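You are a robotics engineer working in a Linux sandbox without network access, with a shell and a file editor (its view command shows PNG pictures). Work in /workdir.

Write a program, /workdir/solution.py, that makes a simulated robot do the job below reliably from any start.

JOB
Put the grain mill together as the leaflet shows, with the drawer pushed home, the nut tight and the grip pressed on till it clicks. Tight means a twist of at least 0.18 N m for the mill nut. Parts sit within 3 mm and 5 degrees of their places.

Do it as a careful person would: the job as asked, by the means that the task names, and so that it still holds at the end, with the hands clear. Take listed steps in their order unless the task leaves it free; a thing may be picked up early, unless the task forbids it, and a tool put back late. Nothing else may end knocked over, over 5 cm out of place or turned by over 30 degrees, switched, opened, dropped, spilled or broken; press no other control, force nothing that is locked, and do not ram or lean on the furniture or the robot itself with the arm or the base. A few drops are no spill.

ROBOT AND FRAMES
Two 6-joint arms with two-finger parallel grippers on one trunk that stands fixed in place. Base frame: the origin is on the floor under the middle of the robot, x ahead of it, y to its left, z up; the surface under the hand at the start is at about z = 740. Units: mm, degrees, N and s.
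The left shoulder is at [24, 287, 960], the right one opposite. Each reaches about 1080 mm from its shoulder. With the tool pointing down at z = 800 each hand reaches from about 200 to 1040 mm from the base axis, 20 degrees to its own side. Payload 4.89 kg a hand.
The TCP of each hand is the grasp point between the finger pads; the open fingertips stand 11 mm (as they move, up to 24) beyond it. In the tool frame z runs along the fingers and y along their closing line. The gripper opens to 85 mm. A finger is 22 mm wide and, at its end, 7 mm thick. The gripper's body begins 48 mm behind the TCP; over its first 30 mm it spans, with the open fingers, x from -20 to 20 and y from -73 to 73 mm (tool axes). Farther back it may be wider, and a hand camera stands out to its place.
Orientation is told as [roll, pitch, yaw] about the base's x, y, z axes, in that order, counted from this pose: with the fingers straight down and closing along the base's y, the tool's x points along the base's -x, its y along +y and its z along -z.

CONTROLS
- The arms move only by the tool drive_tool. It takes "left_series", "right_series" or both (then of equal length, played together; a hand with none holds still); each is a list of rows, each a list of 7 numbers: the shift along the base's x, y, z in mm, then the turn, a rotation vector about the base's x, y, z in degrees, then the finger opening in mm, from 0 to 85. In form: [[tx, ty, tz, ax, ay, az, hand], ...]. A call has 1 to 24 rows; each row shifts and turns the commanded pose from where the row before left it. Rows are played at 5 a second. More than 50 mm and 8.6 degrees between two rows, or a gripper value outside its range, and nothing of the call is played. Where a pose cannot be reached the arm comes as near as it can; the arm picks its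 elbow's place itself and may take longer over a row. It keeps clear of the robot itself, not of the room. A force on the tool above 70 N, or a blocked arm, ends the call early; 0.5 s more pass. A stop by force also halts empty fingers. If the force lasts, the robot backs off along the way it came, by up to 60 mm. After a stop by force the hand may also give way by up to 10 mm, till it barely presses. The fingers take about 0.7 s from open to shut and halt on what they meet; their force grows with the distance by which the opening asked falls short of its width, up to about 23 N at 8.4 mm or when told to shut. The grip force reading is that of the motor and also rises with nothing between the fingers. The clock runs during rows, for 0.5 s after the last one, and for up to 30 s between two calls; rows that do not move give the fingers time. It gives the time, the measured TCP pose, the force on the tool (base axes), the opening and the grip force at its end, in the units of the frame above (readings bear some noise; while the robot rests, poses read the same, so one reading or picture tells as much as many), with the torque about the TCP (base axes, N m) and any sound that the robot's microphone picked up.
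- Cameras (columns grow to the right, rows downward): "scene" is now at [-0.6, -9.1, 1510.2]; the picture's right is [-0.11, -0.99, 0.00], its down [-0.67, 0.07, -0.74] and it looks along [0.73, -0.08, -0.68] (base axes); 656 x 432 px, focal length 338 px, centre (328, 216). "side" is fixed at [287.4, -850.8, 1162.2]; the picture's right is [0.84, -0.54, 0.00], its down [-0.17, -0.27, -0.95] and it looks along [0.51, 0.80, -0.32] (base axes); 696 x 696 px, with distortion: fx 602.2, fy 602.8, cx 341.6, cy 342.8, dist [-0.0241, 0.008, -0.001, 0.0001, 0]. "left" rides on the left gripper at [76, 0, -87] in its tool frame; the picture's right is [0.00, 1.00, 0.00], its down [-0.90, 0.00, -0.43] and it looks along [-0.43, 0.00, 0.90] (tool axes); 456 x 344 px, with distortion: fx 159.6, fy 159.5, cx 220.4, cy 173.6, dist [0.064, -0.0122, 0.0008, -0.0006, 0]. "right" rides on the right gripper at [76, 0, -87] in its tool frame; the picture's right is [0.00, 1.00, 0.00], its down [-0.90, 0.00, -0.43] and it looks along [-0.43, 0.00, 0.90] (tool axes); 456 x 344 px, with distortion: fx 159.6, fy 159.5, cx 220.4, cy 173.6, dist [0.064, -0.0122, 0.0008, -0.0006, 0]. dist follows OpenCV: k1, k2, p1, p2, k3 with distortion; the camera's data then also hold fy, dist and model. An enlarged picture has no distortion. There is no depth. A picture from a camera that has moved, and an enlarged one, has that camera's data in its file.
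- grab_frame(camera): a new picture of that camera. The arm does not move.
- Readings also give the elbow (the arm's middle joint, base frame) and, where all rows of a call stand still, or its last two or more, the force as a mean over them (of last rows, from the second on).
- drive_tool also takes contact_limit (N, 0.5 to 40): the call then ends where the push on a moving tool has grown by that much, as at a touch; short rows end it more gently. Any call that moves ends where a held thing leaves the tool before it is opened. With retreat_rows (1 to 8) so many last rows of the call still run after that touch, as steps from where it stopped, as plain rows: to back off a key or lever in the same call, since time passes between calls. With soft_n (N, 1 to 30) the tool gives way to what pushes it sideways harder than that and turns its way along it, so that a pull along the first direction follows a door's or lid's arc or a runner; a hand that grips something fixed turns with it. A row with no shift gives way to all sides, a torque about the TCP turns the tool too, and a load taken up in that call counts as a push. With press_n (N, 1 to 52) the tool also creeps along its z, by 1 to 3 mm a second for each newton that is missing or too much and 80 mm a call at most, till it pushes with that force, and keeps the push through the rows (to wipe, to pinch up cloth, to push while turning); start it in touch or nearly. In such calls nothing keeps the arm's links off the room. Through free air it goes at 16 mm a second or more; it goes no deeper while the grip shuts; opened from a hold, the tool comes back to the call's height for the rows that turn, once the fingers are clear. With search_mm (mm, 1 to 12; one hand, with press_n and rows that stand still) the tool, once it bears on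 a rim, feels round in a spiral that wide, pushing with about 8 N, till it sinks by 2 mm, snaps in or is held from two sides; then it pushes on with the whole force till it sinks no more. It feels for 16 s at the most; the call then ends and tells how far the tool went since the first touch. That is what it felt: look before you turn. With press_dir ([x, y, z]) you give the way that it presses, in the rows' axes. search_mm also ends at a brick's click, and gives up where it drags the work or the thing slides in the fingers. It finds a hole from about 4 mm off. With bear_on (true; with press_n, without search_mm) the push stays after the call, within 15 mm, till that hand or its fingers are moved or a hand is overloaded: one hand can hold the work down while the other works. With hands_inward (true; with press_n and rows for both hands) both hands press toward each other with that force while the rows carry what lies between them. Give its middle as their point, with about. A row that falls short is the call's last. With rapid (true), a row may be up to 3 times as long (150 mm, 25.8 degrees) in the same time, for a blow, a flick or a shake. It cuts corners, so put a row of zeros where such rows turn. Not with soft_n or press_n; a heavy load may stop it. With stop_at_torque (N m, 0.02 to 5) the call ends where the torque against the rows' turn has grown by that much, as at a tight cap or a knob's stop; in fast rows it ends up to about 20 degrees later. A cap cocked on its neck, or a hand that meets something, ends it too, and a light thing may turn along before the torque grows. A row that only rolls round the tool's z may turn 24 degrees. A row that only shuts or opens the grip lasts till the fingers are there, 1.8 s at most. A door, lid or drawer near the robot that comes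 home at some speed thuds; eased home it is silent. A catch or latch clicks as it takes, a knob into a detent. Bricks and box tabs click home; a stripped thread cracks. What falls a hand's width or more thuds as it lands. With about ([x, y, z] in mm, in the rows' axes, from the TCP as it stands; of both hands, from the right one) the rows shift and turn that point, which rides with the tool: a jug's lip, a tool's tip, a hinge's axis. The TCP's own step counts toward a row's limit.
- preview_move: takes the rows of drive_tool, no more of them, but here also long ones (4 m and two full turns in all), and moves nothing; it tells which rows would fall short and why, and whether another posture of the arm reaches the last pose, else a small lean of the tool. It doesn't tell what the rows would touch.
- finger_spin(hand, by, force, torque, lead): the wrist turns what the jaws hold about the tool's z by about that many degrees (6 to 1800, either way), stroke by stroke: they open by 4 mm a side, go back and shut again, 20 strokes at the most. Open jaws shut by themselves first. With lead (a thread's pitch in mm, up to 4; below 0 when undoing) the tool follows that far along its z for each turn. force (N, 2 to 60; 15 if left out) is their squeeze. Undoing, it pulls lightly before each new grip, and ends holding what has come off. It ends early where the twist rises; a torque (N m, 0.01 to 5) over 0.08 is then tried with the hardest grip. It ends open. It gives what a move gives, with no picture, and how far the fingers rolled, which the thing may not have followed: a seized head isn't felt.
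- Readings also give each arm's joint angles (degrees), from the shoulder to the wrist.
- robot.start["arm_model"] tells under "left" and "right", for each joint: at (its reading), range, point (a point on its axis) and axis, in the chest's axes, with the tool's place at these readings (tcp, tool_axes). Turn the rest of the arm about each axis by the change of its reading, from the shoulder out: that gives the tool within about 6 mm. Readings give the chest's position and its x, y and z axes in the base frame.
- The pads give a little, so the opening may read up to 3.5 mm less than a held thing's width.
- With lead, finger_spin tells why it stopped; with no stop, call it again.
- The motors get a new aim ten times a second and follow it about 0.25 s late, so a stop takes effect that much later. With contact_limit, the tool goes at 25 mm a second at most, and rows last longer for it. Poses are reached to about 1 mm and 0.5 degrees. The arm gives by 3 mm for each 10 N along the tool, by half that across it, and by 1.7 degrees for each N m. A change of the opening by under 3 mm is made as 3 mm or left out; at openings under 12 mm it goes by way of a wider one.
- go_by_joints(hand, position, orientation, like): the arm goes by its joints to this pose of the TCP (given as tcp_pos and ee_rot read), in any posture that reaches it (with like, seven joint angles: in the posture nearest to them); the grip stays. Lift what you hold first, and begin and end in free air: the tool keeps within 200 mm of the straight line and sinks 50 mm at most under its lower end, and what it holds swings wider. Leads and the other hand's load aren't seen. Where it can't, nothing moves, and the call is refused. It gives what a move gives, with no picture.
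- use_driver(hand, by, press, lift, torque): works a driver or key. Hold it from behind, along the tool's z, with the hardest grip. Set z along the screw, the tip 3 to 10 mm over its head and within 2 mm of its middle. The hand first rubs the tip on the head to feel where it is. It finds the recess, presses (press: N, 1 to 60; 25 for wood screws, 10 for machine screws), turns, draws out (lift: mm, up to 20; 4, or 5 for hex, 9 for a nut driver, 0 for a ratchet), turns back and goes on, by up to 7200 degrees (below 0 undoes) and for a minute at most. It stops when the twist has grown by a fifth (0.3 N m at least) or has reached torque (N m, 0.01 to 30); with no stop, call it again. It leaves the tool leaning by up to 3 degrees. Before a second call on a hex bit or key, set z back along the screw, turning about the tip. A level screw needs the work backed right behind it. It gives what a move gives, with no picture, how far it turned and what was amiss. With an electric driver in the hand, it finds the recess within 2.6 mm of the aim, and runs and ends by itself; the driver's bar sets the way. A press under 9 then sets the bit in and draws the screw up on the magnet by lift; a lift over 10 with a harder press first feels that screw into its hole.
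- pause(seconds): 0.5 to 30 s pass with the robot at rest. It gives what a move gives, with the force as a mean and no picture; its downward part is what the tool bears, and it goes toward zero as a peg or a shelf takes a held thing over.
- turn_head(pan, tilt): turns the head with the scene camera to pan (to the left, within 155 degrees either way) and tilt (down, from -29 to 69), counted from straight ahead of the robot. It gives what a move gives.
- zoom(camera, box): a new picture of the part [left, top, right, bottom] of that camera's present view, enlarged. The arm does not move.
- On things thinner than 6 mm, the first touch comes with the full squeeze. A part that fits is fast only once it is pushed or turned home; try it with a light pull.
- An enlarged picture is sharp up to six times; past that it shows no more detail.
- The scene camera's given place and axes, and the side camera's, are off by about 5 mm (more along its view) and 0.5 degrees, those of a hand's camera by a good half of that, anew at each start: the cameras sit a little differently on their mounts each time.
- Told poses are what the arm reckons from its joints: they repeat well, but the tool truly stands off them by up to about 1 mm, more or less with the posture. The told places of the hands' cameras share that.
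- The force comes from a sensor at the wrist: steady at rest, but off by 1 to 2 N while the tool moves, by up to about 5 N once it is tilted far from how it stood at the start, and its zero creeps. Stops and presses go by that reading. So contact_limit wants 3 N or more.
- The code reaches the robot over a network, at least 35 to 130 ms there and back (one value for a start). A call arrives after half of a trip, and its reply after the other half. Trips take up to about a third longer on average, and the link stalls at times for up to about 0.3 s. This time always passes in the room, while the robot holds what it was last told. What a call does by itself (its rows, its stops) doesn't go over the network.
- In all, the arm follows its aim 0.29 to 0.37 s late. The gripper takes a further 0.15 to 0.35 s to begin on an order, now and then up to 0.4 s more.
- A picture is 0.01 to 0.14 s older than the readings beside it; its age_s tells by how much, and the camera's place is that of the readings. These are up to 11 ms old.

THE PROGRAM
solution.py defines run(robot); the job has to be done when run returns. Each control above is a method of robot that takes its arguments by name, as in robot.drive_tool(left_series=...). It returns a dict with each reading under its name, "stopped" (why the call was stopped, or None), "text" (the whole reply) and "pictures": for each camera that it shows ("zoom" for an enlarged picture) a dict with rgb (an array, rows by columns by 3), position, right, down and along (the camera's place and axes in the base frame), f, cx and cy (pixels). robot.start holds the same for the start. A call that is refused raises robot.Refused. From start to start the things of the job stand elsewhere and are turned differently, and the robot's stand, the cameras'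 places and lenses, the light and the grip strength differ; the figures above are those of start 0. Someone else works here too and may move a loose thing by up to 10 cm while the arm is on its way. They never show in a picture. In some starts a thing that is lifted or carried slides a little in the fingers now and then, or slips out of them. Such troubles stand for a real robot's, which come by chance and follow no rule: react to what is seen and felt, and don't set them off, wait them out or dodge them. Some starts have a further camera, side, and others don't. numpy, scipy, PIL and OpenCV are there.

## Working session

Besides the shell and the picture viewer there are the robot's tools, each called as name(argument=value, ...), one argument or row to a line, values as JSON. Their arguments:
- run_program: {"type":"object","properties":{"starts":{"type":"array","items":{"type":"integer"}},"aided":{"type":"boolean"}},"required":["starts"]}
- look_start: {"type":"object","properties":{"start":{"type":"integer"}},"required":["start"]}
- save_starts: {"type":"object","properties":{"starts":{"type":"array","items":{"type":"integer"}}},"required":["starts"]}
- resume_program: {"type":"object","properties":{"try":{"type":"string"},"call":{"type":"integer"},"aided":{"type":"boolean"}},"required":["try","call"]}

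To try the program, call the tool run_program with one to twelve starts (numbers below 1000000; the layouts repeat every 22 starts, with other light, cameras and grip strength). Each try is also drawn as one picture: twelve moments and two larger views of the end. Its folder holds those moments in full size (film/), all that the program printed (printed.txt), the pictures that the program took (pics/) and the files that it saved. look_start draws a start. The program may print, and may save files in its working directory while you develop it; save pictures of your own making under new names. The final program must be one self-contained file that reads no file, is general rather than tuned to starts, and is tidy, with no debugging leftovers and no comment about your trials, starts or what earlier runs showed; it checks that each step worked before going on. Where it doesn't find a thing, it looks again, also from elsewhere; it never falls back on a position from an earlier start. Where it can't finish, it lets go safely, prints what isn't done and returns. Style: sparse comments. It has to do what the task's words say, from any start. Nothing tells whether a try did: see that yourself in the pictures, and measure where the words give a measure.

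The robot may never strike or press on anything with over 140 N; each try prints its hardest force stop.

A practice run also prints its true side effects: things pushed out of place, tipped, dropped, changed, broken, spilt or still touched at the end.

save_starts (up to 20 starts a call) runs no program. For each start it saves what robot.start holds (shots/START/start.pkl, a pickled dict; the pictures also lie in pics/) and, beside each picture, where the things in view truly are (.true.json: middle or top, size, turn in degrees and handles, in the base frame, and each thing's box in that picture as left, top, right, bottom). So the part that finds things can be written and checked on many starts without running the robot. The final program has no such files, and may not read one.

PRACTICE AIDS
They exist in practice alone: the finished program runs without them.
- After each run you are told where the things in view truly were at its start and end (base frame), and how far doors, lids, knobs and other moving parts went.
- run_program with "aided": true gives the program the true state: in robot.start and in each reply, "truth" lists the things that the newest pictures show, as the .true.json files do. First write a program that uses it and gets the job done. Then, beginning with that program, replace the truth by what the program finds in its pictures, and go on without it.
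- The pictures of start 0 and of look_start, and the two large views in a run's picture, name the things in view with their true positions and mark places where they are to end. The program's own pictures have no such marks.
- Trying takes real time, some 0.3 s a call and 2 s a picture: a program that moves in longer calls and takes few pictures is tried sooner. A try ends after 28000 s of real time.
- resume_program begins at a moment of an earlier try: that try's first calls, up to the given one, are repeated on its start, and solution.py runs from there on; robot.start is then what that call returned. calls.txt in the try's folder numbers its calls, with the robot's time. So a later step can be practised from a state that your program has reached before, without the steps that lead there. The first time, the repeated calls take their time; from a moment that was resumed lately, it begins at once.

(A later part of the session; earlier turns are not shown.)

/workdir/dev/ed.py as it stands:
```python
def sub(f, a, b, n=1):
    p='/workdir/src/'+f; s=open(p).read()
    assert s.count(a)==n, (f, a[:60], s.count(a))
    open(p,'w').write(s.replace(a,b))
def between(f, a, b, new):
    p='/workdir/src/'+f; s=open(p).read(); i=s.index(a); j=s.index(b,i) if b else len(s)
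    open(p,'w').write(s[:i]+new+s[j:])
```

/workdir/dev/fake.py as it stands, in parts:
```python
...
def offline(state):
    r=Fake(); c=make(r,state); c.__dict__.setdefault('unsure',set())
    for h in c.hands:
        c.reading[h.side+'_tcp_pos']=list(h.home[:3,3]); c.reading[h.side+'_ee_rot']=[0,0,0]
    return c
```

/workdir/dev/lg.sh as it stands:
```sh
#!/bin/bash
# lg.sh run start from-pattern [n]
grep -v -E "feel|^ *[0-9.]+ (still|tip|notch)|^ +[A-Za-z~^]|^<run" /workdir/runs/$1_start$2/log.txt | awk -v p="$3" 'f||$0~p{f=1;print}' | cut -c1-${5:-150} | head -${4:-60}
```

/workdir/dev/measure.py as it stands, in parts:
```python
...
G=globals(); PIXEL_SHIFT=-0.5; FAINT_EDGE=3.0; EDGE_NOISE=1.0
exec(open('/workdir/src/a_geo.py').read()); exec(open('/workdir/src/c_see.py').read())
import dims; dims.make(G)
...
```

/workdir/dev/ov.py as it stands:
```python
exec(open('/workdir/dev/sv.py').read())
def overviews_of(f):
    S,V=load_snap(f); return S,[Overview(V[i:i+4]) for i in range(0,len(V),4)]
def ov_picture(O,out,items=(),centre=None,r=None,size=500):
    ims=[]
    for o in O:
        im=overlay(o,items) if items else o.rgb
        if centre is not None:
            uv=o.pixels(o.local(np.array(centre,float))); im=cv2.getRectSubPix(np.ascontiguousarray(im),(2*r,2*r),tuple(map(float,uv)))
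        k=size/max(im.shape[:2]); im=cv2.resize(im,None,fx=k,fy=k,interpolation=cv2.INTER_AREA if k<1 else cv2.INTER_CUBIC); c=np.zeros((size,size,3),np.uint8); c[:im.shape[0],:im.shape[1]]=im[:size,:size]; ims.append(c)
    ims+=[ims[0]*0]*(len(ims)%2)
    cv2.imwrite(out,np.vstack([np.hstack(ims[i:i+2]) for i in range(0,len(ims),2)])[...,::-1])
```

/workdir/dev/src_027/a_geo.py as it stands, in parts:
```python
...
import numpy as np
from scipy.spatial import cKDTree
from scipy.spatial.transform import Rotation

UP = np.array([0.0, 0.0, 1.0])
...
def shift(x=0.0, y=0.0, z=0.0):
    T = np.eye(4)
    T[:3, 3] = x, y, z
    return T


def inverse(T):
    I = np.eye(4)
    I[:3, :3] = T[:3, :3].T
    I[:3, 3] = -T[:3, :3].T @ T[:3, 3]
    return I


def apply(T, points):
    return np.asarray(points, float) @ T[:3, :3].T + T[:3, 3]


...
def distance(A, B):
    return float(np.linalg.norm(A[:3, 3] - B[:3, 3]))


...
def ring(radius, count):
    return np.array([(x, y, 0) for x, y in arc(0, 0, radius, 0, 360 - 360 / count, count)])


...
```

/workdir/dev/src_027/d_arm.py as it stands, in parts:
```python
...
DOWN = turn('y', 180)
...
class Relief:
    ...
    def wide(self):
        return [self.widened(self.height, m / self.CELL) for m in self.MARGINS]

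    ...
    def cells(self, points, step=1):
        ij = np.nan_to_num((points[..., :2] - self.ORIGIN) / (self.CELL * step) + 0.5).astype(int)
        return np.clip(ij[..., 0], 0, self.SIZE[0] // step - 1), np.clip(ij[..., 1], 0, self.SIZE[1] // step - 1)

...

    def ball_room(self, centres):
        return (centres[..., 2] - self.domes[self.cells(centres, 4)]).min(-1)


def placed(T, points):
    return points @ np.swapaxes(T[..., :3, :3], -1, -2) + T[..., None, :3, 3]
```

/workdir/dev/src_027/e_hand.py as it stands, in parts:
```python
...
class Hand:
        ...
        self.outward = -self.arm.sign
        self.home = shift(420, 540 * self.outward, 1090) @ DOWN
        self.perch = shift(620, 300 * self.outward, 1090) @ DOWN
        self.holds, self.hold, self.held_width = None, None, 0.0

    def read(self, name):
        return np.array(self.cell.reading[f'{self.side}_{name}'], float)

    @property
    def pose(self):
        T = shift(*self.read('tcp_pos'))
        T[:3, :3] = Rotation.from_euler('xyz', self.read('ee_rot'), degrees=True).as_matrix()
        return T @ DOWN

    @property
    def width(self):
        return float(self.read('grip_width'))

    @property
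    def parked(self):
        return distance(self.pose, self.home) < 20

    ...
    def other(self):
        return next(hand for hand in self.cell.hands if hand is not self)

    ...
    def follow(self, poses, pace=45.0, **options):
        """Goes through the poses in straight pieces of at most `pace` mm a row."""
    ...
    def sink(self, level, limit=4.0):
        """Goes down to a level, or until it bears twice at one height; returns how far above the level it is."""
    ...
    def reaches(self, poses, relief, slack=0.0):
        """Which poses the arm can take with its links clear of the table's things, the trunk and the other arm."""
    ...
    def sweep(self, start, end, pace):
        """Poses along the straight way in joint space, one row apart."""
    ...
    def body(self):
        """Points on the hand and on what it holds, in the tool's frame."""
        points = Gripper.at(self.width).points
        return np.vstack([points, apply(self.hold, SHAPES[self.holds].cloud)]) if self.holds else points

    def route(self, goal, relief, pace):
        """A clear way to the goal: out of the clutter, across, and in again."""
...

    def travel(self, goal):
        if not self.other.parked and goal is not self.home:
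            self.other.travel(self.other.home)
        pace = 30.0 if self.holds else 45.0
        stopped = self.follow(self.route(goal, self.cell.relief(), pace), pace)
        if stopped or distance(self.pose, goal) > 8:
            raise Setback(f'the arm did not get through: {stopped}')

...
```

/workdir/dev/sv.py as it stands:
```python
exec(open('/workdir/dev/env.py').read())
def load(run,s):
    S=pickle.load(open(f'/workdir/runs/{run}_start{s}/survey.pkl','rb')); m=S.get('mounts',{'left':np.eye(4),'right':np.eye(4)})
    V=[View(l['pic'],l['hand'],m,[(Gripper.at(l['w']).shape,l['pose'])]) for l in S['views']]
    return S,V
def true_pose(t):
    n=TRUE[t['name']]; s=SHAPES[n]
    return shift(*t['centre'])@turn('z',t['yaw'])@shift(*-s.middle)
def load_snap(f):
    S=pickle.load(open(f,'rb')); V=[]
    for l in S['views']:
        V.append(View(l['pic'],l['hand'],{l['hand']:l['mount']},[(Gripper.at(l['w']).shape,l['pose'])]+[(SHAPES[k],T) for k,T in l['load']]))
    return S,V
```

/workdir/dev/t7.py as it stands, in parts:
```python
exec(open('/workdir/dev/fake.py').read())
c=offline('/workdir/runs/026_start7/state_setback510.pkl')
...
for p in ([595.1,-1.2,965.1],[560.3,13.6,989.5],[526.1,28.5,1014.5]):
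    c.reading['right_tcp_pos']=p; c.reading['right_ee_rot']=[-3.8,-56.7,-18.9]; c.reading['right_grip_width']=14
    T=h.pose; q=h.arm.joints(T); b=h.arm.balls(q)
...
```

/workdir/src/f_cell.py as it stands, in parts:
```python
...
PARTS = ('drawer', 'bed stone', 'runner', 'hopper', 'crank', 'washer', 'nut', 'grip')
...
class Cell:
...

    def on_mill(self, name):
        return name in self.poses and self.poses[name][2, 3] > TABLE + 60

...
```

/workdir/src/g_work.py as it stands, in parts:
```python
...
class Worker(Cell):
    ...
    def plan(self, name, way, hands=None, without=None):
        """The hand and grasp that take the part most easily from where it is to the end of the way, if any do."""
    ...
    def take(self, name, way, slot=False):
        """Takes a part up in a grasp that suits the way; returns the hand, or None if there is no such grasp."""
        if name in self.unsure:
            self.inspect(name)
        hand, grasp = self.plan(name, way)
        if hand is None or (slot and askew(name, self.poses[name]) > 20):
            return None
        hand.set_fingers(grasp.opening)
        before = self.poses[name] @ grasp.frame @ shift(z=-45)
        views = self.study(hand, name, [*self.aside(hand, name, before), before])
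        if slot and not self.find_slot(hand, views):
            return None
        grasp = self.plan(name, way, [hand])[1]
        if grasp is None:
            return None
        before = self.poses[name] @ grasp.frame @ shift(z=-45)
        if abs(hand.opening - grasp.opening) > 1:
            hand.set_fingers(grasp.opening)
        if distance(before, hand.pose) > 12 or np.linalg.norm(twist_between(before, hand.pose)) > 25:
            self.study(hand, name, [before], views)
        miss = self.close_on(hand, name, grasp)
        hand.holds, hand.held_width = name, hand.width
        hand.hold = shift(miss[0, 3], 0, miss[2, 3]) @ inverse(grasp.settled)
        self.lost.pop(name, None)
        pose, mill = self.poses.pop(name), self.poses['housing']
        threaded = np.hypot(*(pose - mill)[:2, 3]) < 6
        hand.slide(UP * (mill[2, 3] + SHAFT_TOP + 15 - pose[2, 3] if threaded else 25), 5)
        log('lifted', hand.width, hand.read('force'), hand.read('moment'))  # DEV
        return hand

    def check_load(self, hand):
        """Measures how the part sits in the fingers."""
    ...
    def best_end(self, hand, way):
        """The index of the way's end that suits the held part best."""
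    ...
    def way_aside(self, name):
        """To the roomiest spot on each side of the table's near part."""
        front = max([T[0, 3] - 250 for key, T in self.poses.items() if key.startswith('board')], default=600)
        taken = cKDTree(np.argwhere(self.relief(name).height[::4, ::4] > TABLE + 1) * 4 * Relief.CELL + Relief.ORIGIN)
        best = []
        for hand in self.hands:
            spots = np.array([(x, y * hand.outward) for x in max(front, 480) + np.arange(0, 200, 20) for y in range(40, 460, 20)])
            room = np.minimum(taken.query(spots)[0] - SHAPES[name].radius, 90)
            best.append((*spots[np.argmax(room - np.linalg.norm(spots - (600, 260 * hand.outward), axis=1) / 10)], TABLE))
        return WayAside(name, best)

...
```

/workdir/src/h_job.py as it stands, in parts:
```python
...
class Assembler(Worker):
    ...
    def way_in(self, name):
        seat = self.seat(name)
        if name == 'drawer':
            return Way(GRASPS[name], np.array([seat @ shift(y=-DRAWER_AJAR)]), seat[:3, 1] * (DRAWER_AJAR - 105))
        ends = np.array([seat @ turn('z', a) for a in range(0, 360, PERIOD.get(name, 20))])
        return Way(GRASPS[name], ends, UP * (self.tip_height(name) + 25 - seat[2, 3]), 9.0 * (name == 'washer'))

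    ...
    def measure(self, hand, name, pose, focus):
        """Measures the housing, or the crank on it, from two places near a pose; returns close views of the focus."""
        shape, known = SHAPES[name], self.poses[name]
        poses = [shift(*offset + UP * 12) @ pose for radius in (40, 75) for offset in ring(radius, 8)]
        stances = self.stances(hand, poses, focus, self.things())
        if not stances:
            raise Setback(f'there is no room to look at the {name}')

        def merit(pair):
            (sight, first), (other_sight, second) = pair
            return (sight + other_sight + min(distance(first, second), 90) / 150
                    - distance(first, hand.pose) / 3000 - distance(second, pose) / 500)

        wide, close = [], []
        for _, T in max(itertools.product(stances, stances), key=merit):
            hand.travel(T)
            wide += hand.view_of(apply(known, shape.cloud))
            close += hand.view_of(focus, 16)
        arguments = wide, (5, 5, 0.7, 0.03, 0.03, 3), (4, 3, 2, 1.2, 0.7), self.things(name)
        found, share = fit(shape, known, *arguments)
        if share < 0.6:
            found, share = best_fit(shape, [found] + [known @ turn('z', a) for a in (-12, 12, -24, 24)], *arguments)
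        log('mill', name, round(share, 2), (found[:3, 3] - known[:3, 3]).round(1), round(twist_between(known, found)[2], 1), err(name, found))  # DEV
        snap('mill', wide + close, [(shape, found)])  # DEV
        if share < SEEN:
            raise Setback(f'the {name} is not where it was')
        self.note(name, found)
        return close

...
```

run_program(
  starts=[22,23,25,26],
  aided=true,
)

```text
start 22: the program ran to its end; ended at 1859 s after 995 calls; force stops 0; side effects: mill bed was dropped, not set down; mill runner was dropped, not set down; mill drawer was dropped, not set down; mill hopper was dropped, not set down; picture: runs/028_start22/film.png
truly, at the start (base frame, mm): mill housing middle [833.0, -61.0, 841.0], turned -92.0 degrees; bed stone middle [682.0, 168.0, 758.0], turned 96.0 degrees; runner stone middle [703.0, 249.0, 790.0], turned -82.0 degrees; hopper middle [836.0, 284.0, 795.0], turned 40.0 degrees; crank middle [890.0, -283.0, 771.0], turned -90.0 degrees; thrust washer middle [805.0, -380.0, 758.0], turned -90.0 degrees; flour drawer middle [727.0, -253.0, 774.0], turned 91.0 degrees; crank grip middle [962.0, -407.0, 753.0], turned -11.0 degrees; mill nut middle [665.0, -374.0, 749.0], turned 105.0 degrees; stone board middle [786.0, 201.0, 744.0], turned -82.0 degrees; crank board middle [805.0, -310.0, 748.0], turned -90.0 degrees
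truly, at the end (base frame, mm): mill housing middle [627.0, -60.0, 841.0], turned -108.0 degrees; bed stone middle [627.0, -60.0, 834.0], turned 73.0 degrees; runner stone middle [627.0, -61.0, 886.0], turned -166.0 degrees; hopper middle [628.0, -61.0, 868.0], turned -13.0 degrees; crank middle [624.0, -74.0, 935.0], turned -106.0 degrees; thrust washer middle [608.0, -48.0, 882.0], turned -69.0 degrees; flour drawer middle [611.0, -55.0, 780.0], turned -108.0 degrees; crank grip middle [962.0, -407.0, 753.0], turned -11.0 degrees; mill nut middle [665.0, -374.0, 749.0], turned 105.0 degrees; stone board middle [786.0, 201.0, 744.0], turned -82.0 degrees; mill leaflet middle [1070.0, -85.0, 873.0], turned -95.0 degrees; crank board middle [805.0, -310.0, 748.0], turned -90.0 degrees
Setback: the drawer was dropped on purpose.
Setback: the bed stone was dropped on purpose.
Setback: the runner was dropped on purpose.
Setback: the hopper was dropped on purpose.
Setback: the crank slipped out of the fingers.
Setback: the washer was dropped on purpose.
Setback: the washer cannot be reached.
Setback: the washer cannot be reached.
Setback: the washer cannot be reached.
Setback: the washer cannot be reached.
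Setback: the washer cannot be reached.
Setback: the washer cannot be reached.
Setback: the washer is not where it was.
FAILED Setback('too many setbacks')

start 23: the program ran to its end; ended at 2940 s after 1603 calls; force stops 0; side effects: mill hopper was dropped, not set down; mill runner was dropped, not set down; mill bed was dropped, not set down; picture: runs/028_start23/film.png
truly, at the start (base frame, mm): mill housing middle [825.0, 35.0, 841.0], turned -83.0 degrees; bed stone middle [666.0, 217.0, 758.0], turned -115.0 degrees; runner stone middle [713.0, 345.0, 790.0], turned -92.0 degrees; hopper middle [814.0, 225.0, 795.0], turned -6.0 degrees; crank middle [933.0, -292.0, 763.0], turned 167.0 degrees; thrust washer middle [817.0, -282.0, 758.0], turned -93.0 degrees; flour drawer middle [700.0, -171.0, 774.0], turned -1.0 degrees; crank grip middle [836.0, -129.0, 761.0], turned 30.0 degrees; mill nut middle [653.0, -272.0, 748.0], turned 2.0 degrees; stone board middle [786.0, 283.0, 744.0], turned -92.0 degrees
truly, at the end (base frame, mm): mill housing middle [624.0, 37.0, 841.0], turned -80.0 degrees; bed stone middle [623.0, 36.0, 834.0], turned 100.0 degrees; runner stone middle [624.0, 37.0, 886.0], turned -140.0 degrees; hopper middle [623.0, 36.0, 868.0], turned -30.0 degrees; crank middle [627.0, 23.0, 935.0], turned -79.0 degrees; thrust washer middle [624.0, 35.0, 941.0], turned -81.0 degrees; flour drawer middle [607.0, 33.0, 780.0], turned -80.0 degrees; crank grip middle [834.0, -126.0, 761.0], turned 78.0 degrees; mill nut middle [653.0, -272.0, 748.0], turned 2.0 degrees; crank board middle [820.0, -212.0, 748.0], turned -93.0 degrees
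truly, parts that move: light switch rocker turns from -7 (shut) to 7 (open) degrees: -7 at the start, -7 to -7 on the way, -7 at the end
Setback: the drawer was dropped on purpose.
Setback: the drawer is not where it was.
Setback: the drawer slipped out of the fingers.
Setback: the drawer slipped out of the fingers.
Setback: the bed stone was dropped on purpose.
Setback: the fingers did not close on the bed stone.
Setback: the bed stone is not where it was.
Setback: the bed stone slipped out of the fingers.
Setback: the runner was dropped on purpose.
Setback: the runner cannot be reached.
Setback: the runner is not where it was.
Setback: the hopper was dropped on purpose.
Setback: the crank was dropped on purpose.
Setback: the crank is not where it was.
Setback: the washer was dropped on purpose.
Setback: the washer cannot be reached.
Setback: the washer cannot be reached.
Setback: the washer cannot be reached.
Setback: the washer cannot be reached.
Setback: the washer is not where it was.
Setback: the washer is not where it was.
Setback: the washer cannot be reached.
FAILED Setback('too many setbacks')

start 25: the program ran to its end; ended at 1364 s after 653 calls; force stops 0; side effects: mill runner on the floor; picture: runs/028_start25/film.png
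truly, at the start (base frame, mm): mill housing middle [885.0, -72.0, 841.0], turned 80.0 degrees; bed stone middle [794.0, 154.0, 758.0], turned 11.0 degrees; runner stone middle [826.0, 235.0, 790.0], turned -79.0 degrees; hopper middle [954.0, 250.0, 795.0], turned 31.0 degrees; crank middle [990.0, -283.0, 771.0], turned -90.0 degrees; thrust washer middle [905.0, -380.0, 758.0], turned -90.0 degrees; flour drawer middle [785.0, -251.0, 774.0], turned 84.0 degrees; crank grip middle [890.0, -205.0, 761.0], turned -178.0 degrees; mill nut middle [799.0, -385.0, 756.0], turned -36.0 degrees; stone board middle [911.0, 190.0, 744.0], turned -79.0 degrees; crank board middle [905.0, -310.0, 748.0], turned -90.0 degrees
truly, at the end (base frame, mm): mill housing middle [693.0, -72.0, 841.0], turned 58.0 degrees; bed stone middle [693.0, -72.0, 834.0], turned 58.0 degrees; runner stone middle [332.0, -185.0, 42.0], turned 144.0 degrees; hopper middle [954.0, 250.0, 795.0], turned 31.0 degrees; crank middle [990.0, -283.0, 771.0], turned -90.0 degrees; thrust washer middle [905.0, -380.0, 758.0], turned -90.0 degrees; flour drawer middle [708.0, -80.0, 780.0], turned 58.0 degrees; crank grip middle [890.0, -202.0, 761.0], turned 134.0 degrees; mill nut middle [799.0, -385.0, 756.0], turned -36.0 degrees
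Setback: the drawer was dropped on purpose.
Setback: the bed stone was dropped on purpose.
Setback: the runner was dropped on purpose.
Setback: the runner is not to be seen.
Setback: the runner is not to be seen.
Setback: the runner is not to be seen.
Setback: the runner is not to be seen.
Setback: the runner is not to be seen.
Setback: the runner is not to be seen.
Setback: the runner is not to be seen.
FAILED Setback('too many setbacks')

start 26: the program ran to its end; ended at 1795 s after 863 calls; force stops 0; side effects: none; picture: runs/028_start26/film.png
truly, at the start (base frame, mm): mill housing middle [864.0, -2.0, 841.0], turned -89.0 degrees; bed stone middle [717.0, 183.0, 758.0], turned 161.0 degrees; runner stone middle [768.0, 313.0, 790.0], turned -96.0 degrees; hopper middle [912.0, 222.0, 795.0], turned -11.0 degrees; crank middle [940.0, -233.0, 771.0], turned -90.0 degrees; thrust washer middle [855.0, -330.0, 758.0], turned -90.0 degrees; flour drawer middle [825.0, -207.0, 774.0], turned -128.0 degrees; crank grip middle [978.0, -365.0, 761.0], turned -76.0 degrees; mill nut middle [737.0, -334.0, 756.0], turned 15.0 degrees; stone board middle [836.0, 245.0, 744.0], turned -96.0 degrees; crank board middle [855.0, -260.0, 748.0], turned -90.0 degrees
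truly, at the end (base frame, mm): mill housing middle [638.0, 0.0, 841.0], turned -81.0 degrees; bed stone middle [638.0, 0.0, 834.0], turned 98.0 degrees; runner stone middle [638.0, 0.0, 886.0], turned -142.0 degrees; hopper middle [912.0, 222.0, 795.0], turned -11.0 degrees; crank middle [940.0, -234.0, 771.0], turned -90.0 degrees; thrust washer middle [855.0, -330.0, 758.0], turned -90.0 degrees; flour drawer middle [621.0, -3.0, 780.0], turned -81.0 degrees; crank grip middle [978.0, -365.0, 761.0], turned -76.0 degrees; mill nut middle [737.0, -334.0, 756.0], turned 15.0 degrees
Setback: the drawer was dropped on purpose.
Setback: the drawer slipped out of the fingers.
Setback: the bed stone was dropped on purpose.
Setback: the bed stone slipped out of the fingers.
Setback: the runner was dropped on purpose.
Setback: the runner is not to be seen.
Setback: the runner is not to be seen.
Setback: the runner is not to be seen.
Setback: the runner is not to be seen.
Setback: the runner is not to be seen.
Setback: the runner is not to be seen.
Setback: the runner is not to be seen.
FAILED Setback('too many setbacks')
```

```bash
cd /workdir; for f in runs/028_start*/log.txt; do awk -v f=$f '/ plan /{p=$0} / closed /{c=$0} / lifted /{t=$1} / LOST /{print f, $0, "dt", $1-t; print "   ", substr(p,1,130); print "   ", c}' $f; done; grep -h -E "INJECT|rummage|find (drawer|bed|runner|hopper|crank|washer)" runs/028_start2[23]/log.txt | awk '$1>120' | cut -c1-110
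```

```text
runs/028_start22/log.txt 1013.3 LOST crank [ 864. -224.  815.] dt 1.9
     998.6 plan crank Way 2.5 right (array([-0., -0., -1.]), array([ 0.,  0., 24.]), 1.3)
    1009.5 closed crank 30.8 21.7 [0.4 1.1 0. ] [-0.3  0.7  0.4]
runs/028_start23/log.txt  414.0 LOST drawer [ 598. -336.  955.] dt 3.4
     399.1 plan drawer Way 6.8 right (array([-0.91,  0.05, -0.4 ]), array([19., -4., 59.]), 5.6)
     408.8 closed drawer 8.1 42.9 [ 1.3 -0.1 -0.7] [ 0.2 -0.3  0.3]
runs/028_start23/log.txt  595.3 LOST drawer [432.  11. 795.] dt 6.7
     577.3 plan drawer Way 3.0 right (array([-0.,  0., -1.]), array([-23.,   4.,  48.]), 0.0)
     586.7 closed drawer 8.1 43.0 [ 0.3 -0.2  1. ] [ 0.3 -0.  -0.2]
runs/028_start23/log.txt 1240.6 LOST bed stone [ 565. -350.  765.] dt 0.8
    1226.3 plan bed stone Way 0.2 right (array([-0.42, -0.53, -0.73]), array([-11.,   0.,  23.]), 0.0)
    1238.0 closed bed stone 56.4 42.7 [-0.1 -1.5 -0.7] [-0.1  0.4  0.5]
runs/028_start26/log.txt  311.4 LOST drawer [ 621. -140.  821.] dt 2.3
     297.9 plan drawer Way 3.0 right (array([ 0.05,  0.16, -0.99]), array([23.,  4., 48.]), 0.0)
     307.3 closed drawer 7.9 32.0 [-1.   0.6  1.1] [-0.1  0.5  0.8]
runs/028_start26/log.txt  697.3 LOST bed stone [712. 204. 866.] dt 3
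     679.8 plan bed stone WayAside 9.3 left (array([ 0.59, -0.49, -0.64]), array([-5., -0.,  8.]), 1.0)
     692.4 closed bed stone 58.0 31.8 [0.1 1.4 2.5] [-0.5  0.9 -1.2]
 182.5 INJECT drawer [ 581. -243.  992.] mill [628. -58. 741.]
 207.3 find drawer 0.65 ERR[ 0.3 -1.4 -0. ] yaw0.3 t0
 345.7 INJECT bed stone [706.  28. 897.] mill [629. -62. 739.]
 369.4 find bed stone 0.34 ERR[388.5 564.2  19. ] yaw-151.5 t0
 423.8 rummage bed stone 0.55 ERR[ 0.9  0.3 -0.1] yaw-94.0 t0 0
 423.8 rummage bed stone 0.51 ERR[-1.9  0.5 -3.2] yaw-59.7 t0 24
 562.1 INJECT runner [628. -18. 982.] mill [628. -58. 741.]
 588.7 find runner 0.53 ERR[0.7 0.1 0.2] yaw105.4 t106
 640.9 rummage runner 0.52 ERR[ 1.  -0.6  0.1] yaw105.6 t106 107
 640.9 rummage runner 0.57 ERR[ 1.2 -0.2 -1.8] yaw-118.4 t106 106
 832.3 INJECT hopper [627.  15. 981.] mill [627. -59. 742.]
 857.1 find hopper 0.3 ERR[ 0.6  4.3 -7.6] yaw-6.7 t13
 889.7 rummage hopper 0.32 ERR[-0.8  5.5 -7.2] yaw-8.7 t13 2
 889.7 rummage hopper 0.52 ERR[ 1.   0.2 -1. ] yaw-53.6 t13 13
1039.6 find crank 0.48 ERR[ 2.  -0.4 -1. ] yaw-0.5 t0
1060.3 rummage crank 0.5 ERR[ 1.8 -0.8 -1. ] yaw-0.5 t0 0
1060.3 rummage crank 0.51 ERR[ 1.5 -0.8 -0.1] yaw-0.2 t0 2
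1195.5 INJECT washer [601. -33. 979.] mill [629. -61. 740.]
1222.1 find washer 0.43 ERR[ 105.9  -20.8 -127.9] yaw-126.0 t143
1274.2 rummage washer 0.47 ERR[ 400.5  175.3 -141. ] yaw70.0 t143 2
1274.2 rummage washer 0.62 ERR[  79.8   55.5 -140.6] yaw67.7 t143 102
1329.4 find washer 0.43 ERR[  45.2  341.6 -140.4] yaw69.0 t143
1357.8 rummage washer 0.68 ERR[ 536.9  738.8 -129.2] yaw21.7 t143 90
1357.8 rummage washer 0.55 ERR[  95.6   49.4 -148.6] yaw77.2 t143 62
1411.0 find washer 0.43 ERR[ 178.7 -381.9 -120.7] yaw-42.9 t143
1464.0 rummage washer 0.41 ERR[ 115.3    6.6 -116.1] yaw54.5 t143 90
1464.0 rummage washer 0.54 ERR[  89.4   50.5 -140.4] yaw53.8 t143 105
1543.5 rummage washer 0.36 ERR[ 391.5  170.3 -128.9] yaw69.3 t143 6
1543.5 rummage washer 0.6 ERR[  78.5   56.4 -138.3] yaw1.2 t143 79
1600.3 find washer 0.45 ERR[  45.1  340.8 -140.3] yaw68.7 t143
1627.5 rummage washer 0.68 ERR[ 517.   717.7 -129.2] yaw-149.3 t143 90
1627.5 rummage washer 0.62 ERR[  86.   120.3 -149.6] yaw-93.1 t143 63
1680.5 find washer 0.32 ERR[ 382.3  184.3 -118. ] yaw69.2 t143
1706.6 rummage washer 0.66 ERR[ 511.7  723.6 -129.2] yaw9.0 t143 90
1706.6 rummage washer 0.52 ERR[  89.1   52.5 -136.5] yaw-104.6 t143 83
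1763.1 find washer 0.47 ERR[  98.5  -42.6 -133.9] yaw-127.6 t143
1815.3 rummage washer 0.46 ERR[ 105.5  -19.4 -136.6] yaw-128.3 t143 83
1815.3 rummage washer 0.54 ERR[ 103.2  118.6 -151.9] yaw79.3 t143 88
 177.7 INJECT drawer [466.  18. 809.] mill [625.  37. 741.]
 203.8 find drawer 0.54 ERR[-1.6  1.4 -2.7] yaw-0.1 t8
 256.3 find drawer 0.68 ERR[0.6 0.2 0.2] yaw180.0 t0
 350.2 find drawer 0.69 ERR[-1.2 -2.3 -0. ] yaw0.4 t90
 441.1 find drawer 0.04 ERR[ 77.1 203.3 -13.1] yaw-118.8 t90
 481.2 rummage drawer 0.65 ERR[-0.3 -2.1 -0.6] yaw0.3 t90 90
 481.2 rummage drawer 0.6 ERR[-1.2 -1.1 -0.1] yaw-179.9 t90 88
 623.0 find drawer 0.56 ERR[-0.8  0.4 -0.2] yaw-0.3 t0
 771.4 INJECT bed stone [597.   8. 981.] mill [625.  36. 741.]
 797.1 find bed stone 0.22 ERR[-63.   -7.6 -51.1] yaw95.0 t9
 849.2 rummage bed stone 0.18 ERR[-41.4 -16.8 -51.1] yaw-89.1 t9 90
 849.2 rummage bed stone 0.51 ERR[ 1.  -1.  -3.3] yaw179.9 t9 145
1009.3 find crank 0.44 ERR[ 0.2 -4.1 -3.4] yaw0.5 t0
1009.3 find bed stone 0.45 ERR[-1.1  2.7 -0. ] yaw75.6 t180
1061.3 rummage bed stone 0.5 ERR[ 0.4 -0.8 -0.1] yaw78.2 t180 180
1061.3 rummage bed stone 0.48 ERR[ 0.7 -2.8 -5.9] yaw84.2 t180 134
1173.7 find bed stone 0.63 ERR[-0.7 -1.6 -0. ] yaw112.1 t0
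1269.5 find bed stone 0.68 ERR[-1.3 -2.1  0. ] yaw114.8 t0
1412.1 INJECT runner [638. 126. 965.] mill [625.  35. 742.]
1433.8 find runner 0.56 ERR[-1.7  0.4  0.3] yaw-44.3 t106
1543.3 rummage runner 0.33 ERR[15.4 14.5 20.5] yaw-22.1 t106 0
1543.3 rummage runner 0.37 ERR[-6.5 -3.6 -4.6] yaw46.8 t106 116
1602.8 find hopper 0.4 ERR[-0.9  0.4  0.6] yaw6.5 t0
1602.8 find runner 0.48 ERR[-2.8  2.1  3.5] yaw-32.6 t106
1657.5 rummage runner 0.49 ERR[0.  0.  0.1] yaw-43.3 t106 107
1657.5 rummage runner 0.47 ERR[ 0.1  0.  -2.5] yaw56.3 t106 106
1765.2 find runner 0.55 ERR[ 1.5  1.1 -0.5] yaw127.8 t0
1886.1 INJECT hopper [689.  97. 949.] mill [624.  38. 741.]
1908.0 find hopper 0.19 ERR[ 6.8 -3.6 -8.6] yaw-12.8 t15
1936.8 rummage hopper 0.34 ERR[ 5.  -0.4 -4.7] yaw21.0 t15 5
1936.8 rummage hopper 0.55 ERR[ 0.7 -0.3 -0.6] yaw27.9 t15 14
2055.0 INJECT crank [585.  36. 981.] mill [624.  37. 740.]
2080.5 find crank 0.14 ERR[  80.4  288.  -175.9] yaw-18.1 t0
2113.3 rummage crank 0.19 ERR[  22.2   50.  -170.2] yaw93.5 t0 173
2113.3 rummage crank 0.31 ERR[ 21.6 -13.9 -65.7] yaw151.7 t0 74
2184.9 find crank 0.12 ERR[ 239.6 -311.8 -173.4] yaw102.5 t0
2221.2 rummage crank 0.1 ERR[ 239.4 -311.6 -173.4] yaw102.3 t0 173
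2221.2 rummage crank 0.6 ERR[-0.5 -0.2 -0.1] yaw-0.2 t0 1
2356.2 INJECT washer [624.  36. 969.] mill [623.  37. 741.]
2378.6 find washer 0.43 ERR[  24.3  278.5 -178.5] yaw77.9 t43
2431.0 rummage washer 0.39 ERR[  82.6 -362.3 -189.1] yaw169.8 t43 84
2431.0 rummage washer 0.58 ERR[  74.  -158.4 -202.4] yaw133.7 t43 64
2570.6 rummage washer 0.38 ERR[  73.5 -361.9 -190.3] yaw168.2 t43 85
2570.6 rummage washer 0.55 ERR[  74.5 -143.6 -201.6] yaw-126.0 t43 117
2689.6 find washer 0.4 ERR[  78.  -144.4 -208.9] yaw79.8 t43
2714.9 rummage washer 0.41 ERR[  76.9 -362.3 -188.2] yaw168.7 t43 84
2714.9 rummage washer 0.53 ERR[  68.9 -208.6 -197.6] yaw-101.7 t43 115
2790.0 find washer 0.42 ERR[  66.8 -173.4 -188.2] yaw-112.4 t43
2837.6 rummage washer 0.5 ERR[ -94.4   34.1 -188.2] yaw75.5 t43 90
2837.6 rummage washer 0.46 ERR[  73.1 -143.1 -199.1] yaw-103.8 t43 113
2907.6 find washer 0.65 ERR[ 456.8  665.7 -188.2] yaw-135.6 t43
```

```bash
cd /workdir; export OMP_NUM_THREADS=1; dev/lg.sh 028 22 "INJECT washer" 22 130; ls runs/028_start2[2356]/snap_*circle*.pkl | tr '\n' ' '; python - <<'E'
exec(open('/workdir/dev/ov.py').read())
f=sorted(glob.glob('/workdir/runs/028_start22/snap_*circle_washer.pkl'))[0]
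S,O=overviews_of(f); ov_picture(O[4:],'/tmp/a.png',centre=(640,-50,800),r=170)
E
```

```text
1195.5 INJECT washer [601. -33. 979.] mill [629. -61. 740.]
1195.5 SETBACK the washer was dropped on purpose
1196.6 STATE setback636 636
1222.1 find washer 0.43 ERR[ 105.9  -20.8 -127.9] yaw-126.0 t143
1274.2 rummage washer 0.47 ERR[ 400.5  175.3 -141. ] yaw70.0 t143 2
1274.2 rummage washer 0.62 ERR[  79.8   55.5 -140.6] yaw67.7 t143 102
1274.2 plan washer Way inf None None
1274.2 plan washer Way inf None None
1274.2 plan washer WayAside inf None None
1274.2 plan washer WayAside inf None None
1274.2 plan washer WayAside inf None None
1274.2 SETBACK the washer cannot be reached
1305.7 STATE setback685 685
1329.4 find washer 0.43 ERR[  45.2  341.6 -140.4] yaw69.0 t143
1357.8 rummage washer 0.68 ERR[ 536.9  738.8 -129.2] yaw21.7 t143 90
1357.8 rummage washer 0.55 ERR[  95.6   49.4 -148.6] yaw77.2 t143 62
1357.8 plan washer Way inf None None
1357.8 plan washer Way inf None None
1357.8 plan washer WayAside inf None None
1357.8 plan washer WayAside inf None None
1357.8 plan washer WayAside inf None None
1357.8 SETBACK the washer cannot be reached
runs/028_start22/snap_025_circle_bed_stone.pkl runs/028_start22/snap_040_circle_runner.pkl runs/028_start22/snap_059_circle_hopper.pkl runs/028_start22/snap_072_circle_crank.pkl runs/028_start22/snap_087_circle_washer.pkl runs/028_start22/snap_090_circle_washer.pkl runs/028_start22/snap_093_circle_washer.pkl runs/028_start22/snap_096_circle_washer.pkl runs/028_start22/snap_101_circle_washer.pkl runs/028_start22/snap_104_circle_washer.pkl runs/028_start22/snap_107_circle_washer.pkl runs/028_start23/snap_027_circle_drawer.pkl runs/028_start23/snap_053_circle_bed_stone.pkl runs/028_start23/snap_066_circle_bed_stone.pkl runs/028_start23/snap_102_circle_runner.pkl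 runs/028_start23/snap_107_circle_runner.pkl runs/028_start23/snap_127_circle_hopper.pkl runs/028_start23/snap_140_circle_crank.pkl runs/028_start23/snap_145_circle_crank.pkl runs/028_start23/snap_161_circle_washer.pkl runs/028_start23/snap_172_circle_washer.pkl runs/028_start23/snap_183_circle_washer.pkl runs/028_start23/snap_190_circle_washer.pkl runs/028_start25/snap_011_circle_drawer.pkl runs/028_start25/snap_027_circle_bed_stone.pkl runs/028_start25/snap_042_circle_runner.pkl runs/028_start25/snap_045_circle_runner.pkl runs/028_start25/snap_048_circle_runner.pkl runs/028_start25/snap_051_circle_runner.pkl runs/028_start25/snap_054_circle_runner.pkl runs/028_start25/snap_057_circle_runner.pkl runs/028_start25/snap_060_circle_runner.pkl runs/028_start26/snap_010_circle_drawer.pkl runs/028_start26/snap_017_circle_drawer.pkl runs/028_start26/snap_032_circle_bed_stone.pkl runs/028_start26/snap_041_circle_bed_stone.pkl runs/028_start26/snap_066_circle_runner.pkl runs/028_start26/snap_069_circle_runner.pkl runs/028_start26/snap_072_circle_runner.pkl runs/028_start26/snap_075_circle_runner.pkl runs/028_start26/snap_078_circle_runner.pkl runs/028_start26/snap_081_circle_runner.pkl runs/028_start26/snap_084_circle_runner.pkl 
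```

View /tmp/a.png

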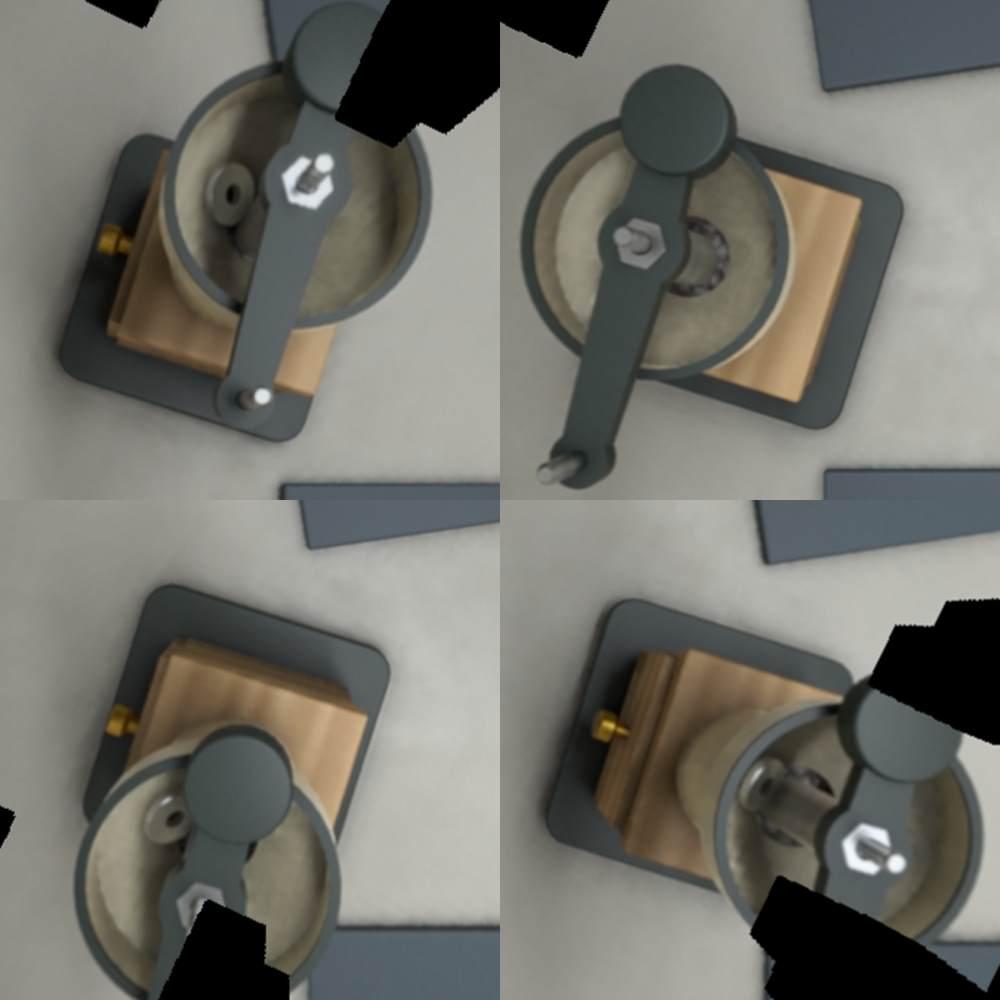

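```bash
cd /workdir; export OMP_NUM_THREADS=1; python - <<'E'
import sys; sys.path.insert(0,'dev')
from ed import *
sub('d_arm.py',"""    def ball_room(self""","""    def rise_needed(self, points):
        \"\"\"How far each stack of points has to rise to pass safely; below zero where it could sink.\"\"\"
        return (self.wide[2][self.cells(points)] + 16 - points[..., 2]).max(-1)

    def ball_room(self""")
between('e_hand.py',"    def travel(self","        if stopped or distance","""    def low_route(self, goal, relief):
        \"\"\"A way that keeps a load just above what it passes and well over the table; None if there is none.\"\"\"
        start, points, best = self.pose, self.body(), (np.inf, None)
        straight = np.array([start, *self.sweep(start, goal, 12)])
        across = np.cross(UP, goal[:3, 3] - start[:3, 3])
        for bend in (0, -0.15, 0.15, -0.3, 0.3, -0.5, 0.5):
            way = straight.copy()
            way[:, :3, 3] += np.outer(np.sin(np.linspace(0, np.pi, len(way))), bend * across)
            way[:, 2, 3] = min(start[2, 3], goal[2, 3])
            way[:, 2, 3] += np.maximum(relief.rise_needed(placed(way, points)), 0)
            able = np.array([self.reaches(shift(z=rise) @ way, relief, -3) for rise in range(0, 200, 20)])
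            levels = grey_closing(maximum_filter1d(way[:, 2, 3] + 20 * able.argmax(0), 5), 9)
            steps = [(k, levels[j]) for j in range(0, len(way) - 1, 2) for k in (j, min(j + 2, len(way) - 1))]
            steps = [(0, start[2, 3]), *steps, (len(way) - 1, goal[2, 3])]
            poses = []
            for (k, level), (_, before), (_, after) in zip(steps, steps[:1] + steps, steps[1:] + steps[-1:]):
                T = shift(z=level - way[k, 2, 3]) @ way[k]
                if not poses or distance(T, poses[-1]) > 1e-3 or not np.allclose(T, poses[-1]):
                    poses += [T] * (1 + (max(abs(level - before), abs(level - after)) > 12))
            load = apply(way @ self.hold, SHAPES[self.holds].middle) if False else placed(way @ self.hold, SHAPES[self.holds].middle[None])[:, 0]
            cost = (levels - TABLE + 30 + 3 * np.maximum(self.cell.front + 110 - load[:, 0], 0)).sum() * (1 + 2 * bend ** 2)
            if cost < best[0] and self.reaches(np.array(poses), relief, -3).all():
                best = cost, poses
        return best[1]

    def travel(self, goal):
        if not self.other.parked and goal is not self.home:
            self.other.travel(self.other.home)
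        pace, relief = 30.0 if self.holds else 45.0, self.cell.relief()
        stopped = self.follow(self.holds and self.low_route(goal, relief) or self.route(goal, relief, pace), pace)
""")
between('e_hand.py',"            levels = grey_closing","        return best[1]","""            levels = grey_closing(maximum_filter1d(way[:, 2, 3] + 20 * able.argmax(0), 5), 9)
            poses, height = [], start[2, 3]
            for T, level in [*zip(way[:-1:2], levels[::2]), (way[-1], goal[2, 3])]:
                corners = [height, height, level, level] if abs(level - height) > 6 else [level]
                poses, height = poses + [shift(z=z - T[2, 3]) @ T for z in corners], level
            overhang = np.maximum(self.cell.front + 110 - (way @ self.hold)[:, 0, 3], 0)
            cost = (levels - TABLE + 30 + 3 * overhang).sum() * (1 + 2 * bend ** 2)
            if cost < best[0] and self.reaches(np.array(poses), relief, -3).all():
                best = cost, poses
""")
sub('a_geo.py',"from scipy.spatial import cKDTree\n","from scipy.ndimage import grey_closing, maximum_filter1d\nfrom scipy.spatial import cKDTree\n")
sub('f_cell.py',"""    def on_mill(self""","""    @property
    def front(self):
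        \"\"\"Where the table's near edge is at the most, judging by the boards on it.\"\"\"
        return max([T[0, 3] - 420 for name, T in self.poses.items() if name.startswith('board')], default=430)

    def on_mill(self""")
sub('g_work.py',"        front = max([T[0, 3] - 250 for key, T in self.poses.items() if key.startswith('board')], default=600)\n","")
sub('g_work.py',"max(front, 480)","max(self.front + 170, 480)")
sub('g_work.py',"""        log('lifted', hand.width, hand.read('force'), hand.read('moment'))  # DEV
""","""        log('lifted', hand.width, hand.read('force'), hand.read('moment'))  # DEV
        self.check_load(hand)
""")
sub('h_job.py',"for radius in (40, 75) for offset in ring(radius, 8)]","for radius in radii for offset in ring(radius, 8)]")
sub('h_job.py',"        shape, known = SHAPES[name], self.poses[name]\n        poses =","        shape, known = SHAPES[name], self.poses[name]\n        radii = (75, 90) if hand.holds in ('washer', 'nut') else (40, 75)\n        poses =")
E
cat > dev/t_low.py <<'E'
exec(open('/workdir/dev/fake.py').read())
def log(*a): pass
for run in sys.argv[1:]:
  for name in PARTS:
    c=offline(f"/workdir/runs/{run}/state_before_{name.replace(' ','_')}.pkl")
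    if name not in c.poses: continue
    way=c.way_in(name); h,g=c.plan(name,way); T=shift(z=25)@c.poses.pop(name)@g.frame
    h.holds,h.hold,h.held_width=name,inverse(g.settled),g.width
    c.reading[h.side+'_tcp_pos']=list(T[:3,3]); c.reading[h.side+'_ee_rot']=Rotation.from_matrix((T@inverse(DOWN))[:3,:3]).as_euler('xyz',degrees=True); c.reading[h.side+'_grip_width']=g.width
    goal=shift(*way.back+UP*(42 if name=='drawer' else 12))@way.ends[c.best_end(h,way)]@inverse(h.hold)
    t=time.time(); R=h.low_route(goal,c.relief())
    print(run,name,f'{time.time()-t:.1f}s',None if R is None else ' '.join(str(int(apply(P@h.hold,SHAPES[name].cloud)[:,2].min()-TABLE)) for P in R))
E
python dev/t_low.py 026_start6 026_start10 025_start1
```

```text
026_start6 drawer 0.1s 33 33 33 33 33 33 33 33 98 98 98 98 98 98 105 105 105 105 101 101 101 101 56 56
026_start6 bed stone 0.1s 33 30 28 26 25 24 25 25 25 39 39 39 39 72 72 72 72 81 81 82 82 93 93 95 96 96 170 170 172 172 209 209 215 217 219 220 220 238 238
026_start6 runner 0.1s 33 33 33 33 33 33 33 33 33 33 33 33 33 33 98 98 98 98 98 139 139 139 139 220 220 220 220 220 220 241 241
026_start6 hopper 0.1s 33 33 33 33 33 33 33 33 33 33 33 33 33 33 33 99 99 99 99 99 148 148 148 148 221 221 221 221 221 221 242 242
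026_start6 crank 0.1s 40 40 40 40 40 40 40 40 40 40 40 40 40 40 40 40 40 40 40 58 58 58 58 105 105 105 105 151 151 155 155 155 190 190 193 193 195 195 195 218 218 221 221 221 221 221 242 242
026_start6 washer 0.1s 40 40 40 40 40 40 40 40 40 40 40 40 40 86 86 86 86 113 113 113 113 128 128 128 128 165 165 165 165 198 198 198 198 209 209 209 209 226 226 226 226 226 240 240
026_start6 nut 0.1s 33 33 33 33 33 33 33 33 33 33 33 33 57 57 57 57 143 143 143 143 186 186 186 186 195 195 195 195 214 214 219 219 219 240 240
026_start6 grip 0.1s 25 23 21 21 19 19 25 25 25 25 25 24 24 24 24 24 24 24 24 24 25 26 26 191 191 191 191 224 224 225 226 226 247 247
026_start10 drawer 0.2s 33 33 33 33 33 39 39 39 39 37 33 33 33 33 33 33 33 33 33 33 33 33 33 33 33 33 33 33 33 33 33 33 33 33 97 97 97 97 97 97 97 55 55
026_start10 bed stone 0.1s 33 33 59 59 59 59 59 59 82 82 82 86 88 89 89 89 131 131 131 131 147 147 147 147 178 178 178 178 193 193 193 193 217 217 218 218 218 218 239 239
026_start10 runner 0.1s 33 33 33 33 33 33 33 33 33 33 33 33 33 85 85 85 85 96 96 96 96 119 119 119 119 218 218 219 219 219 219 239 239
026_start10 hopper 0.1s 33 33 33 33 33 33 33 33 33 33 32 32 32 32 66 66 66 66 97 97 97 97 140 140 140 140 219 219 219 219 219 219 219 240 240
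026_start10 crank 0.1s 30 31 31 31 32 32 33 33 33 34 34 34 54 54 55 55 55 56 56 56 132 132 133 133 166 166 166 166 191 191 195 195 195 219 219 220 220 220 241 241
026_start10 washer 0.1s 40 40 40 40 40 40 40 40 40 40 40 40 40 40 40 107 107 107 107 107 164 164 164 164 210 210 210 210 210 225 225 225 225 225 239 239
026_start10 nut 0.1s 33 33 33 33 33 33 33 33 33 33 33 33 33 92 92 92 92 150 150 150 150 203 203 207 207 207 216 216 219 219 219 219 240 240
026_start10 grip 0.1s 33 33 32 32 32 31 31 32 31 30 26 25 24 23 23 22 21 21 21 36 36 35 35 145 145 145 145 157 157 157 157 172 172 172 172 187 187 192 192 192 192 206 206 207 207 225 225 226 226 226 247 247
025_start1 drawer 0.1s 33 33 33 33 33 33 33 33 33 98 98 98 98 98 98 98 98 98 98 98 56 56
025_start1 bed stone 0.2s 33 33 73 73 70 68 66 65 65 65 65 64 63 62 61 61 61 90 90 90 90 98 98 98 98 114 114 118 121 121 121 120 120 120 98 98 98 98 98 98 98 98 123 123 123 123 151 151 151 151 179 179 183 184 184 192 192 192 192 207 207 208 211 212 215 218 219 220 221 220 220 223 225 225 240 240
025_start1 runner 0.1s 33 33 33 33 33 33 33 33 33 33 33 33 98 98 98 98 98 98 138 138 138 138 220 220 220 220 220 220 241 241
025_start1 hopper 0.1s 33 33 33 33 33 33 33 33 33 33 98 98 98 101 101 101 146 146 146 146 220 220 220 220 220 220 220 241 241
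025_start1 crank 0.1s 33 33 33 33 33 33 33 37 37 37 53 53 53 53 53 53 53 53 53 53 53 94 94 94 94 154 154 154 154 189 189 192 192 192 213 213 213 213 220 220 220 220 220 241 241
025_start1 washer 0.1s 40 40 40 40 40 40 40 40 40 40 40 43 43 43 123 123 123 123 162 162 162 162 199 199 199 199 207 207 207 207 218 218 218 218 227 227 227 227 227 241 241
025_start1 nut 0.1s 24 24 24 24 24 24 24 25 25 25 25 98 98 98 98 120 120 120 120 120 142 142 143 143 187 187 187 187 200 200 206 206 206 221 221 221 221 221 242 242
025_start1 grip 0.1s 32 32 31 31 30 29 27 26 25 24 25 24 24 24 24 23 23 185 185 185 185 214 214 214 214 227 227 228 229 229 229 249 249
```

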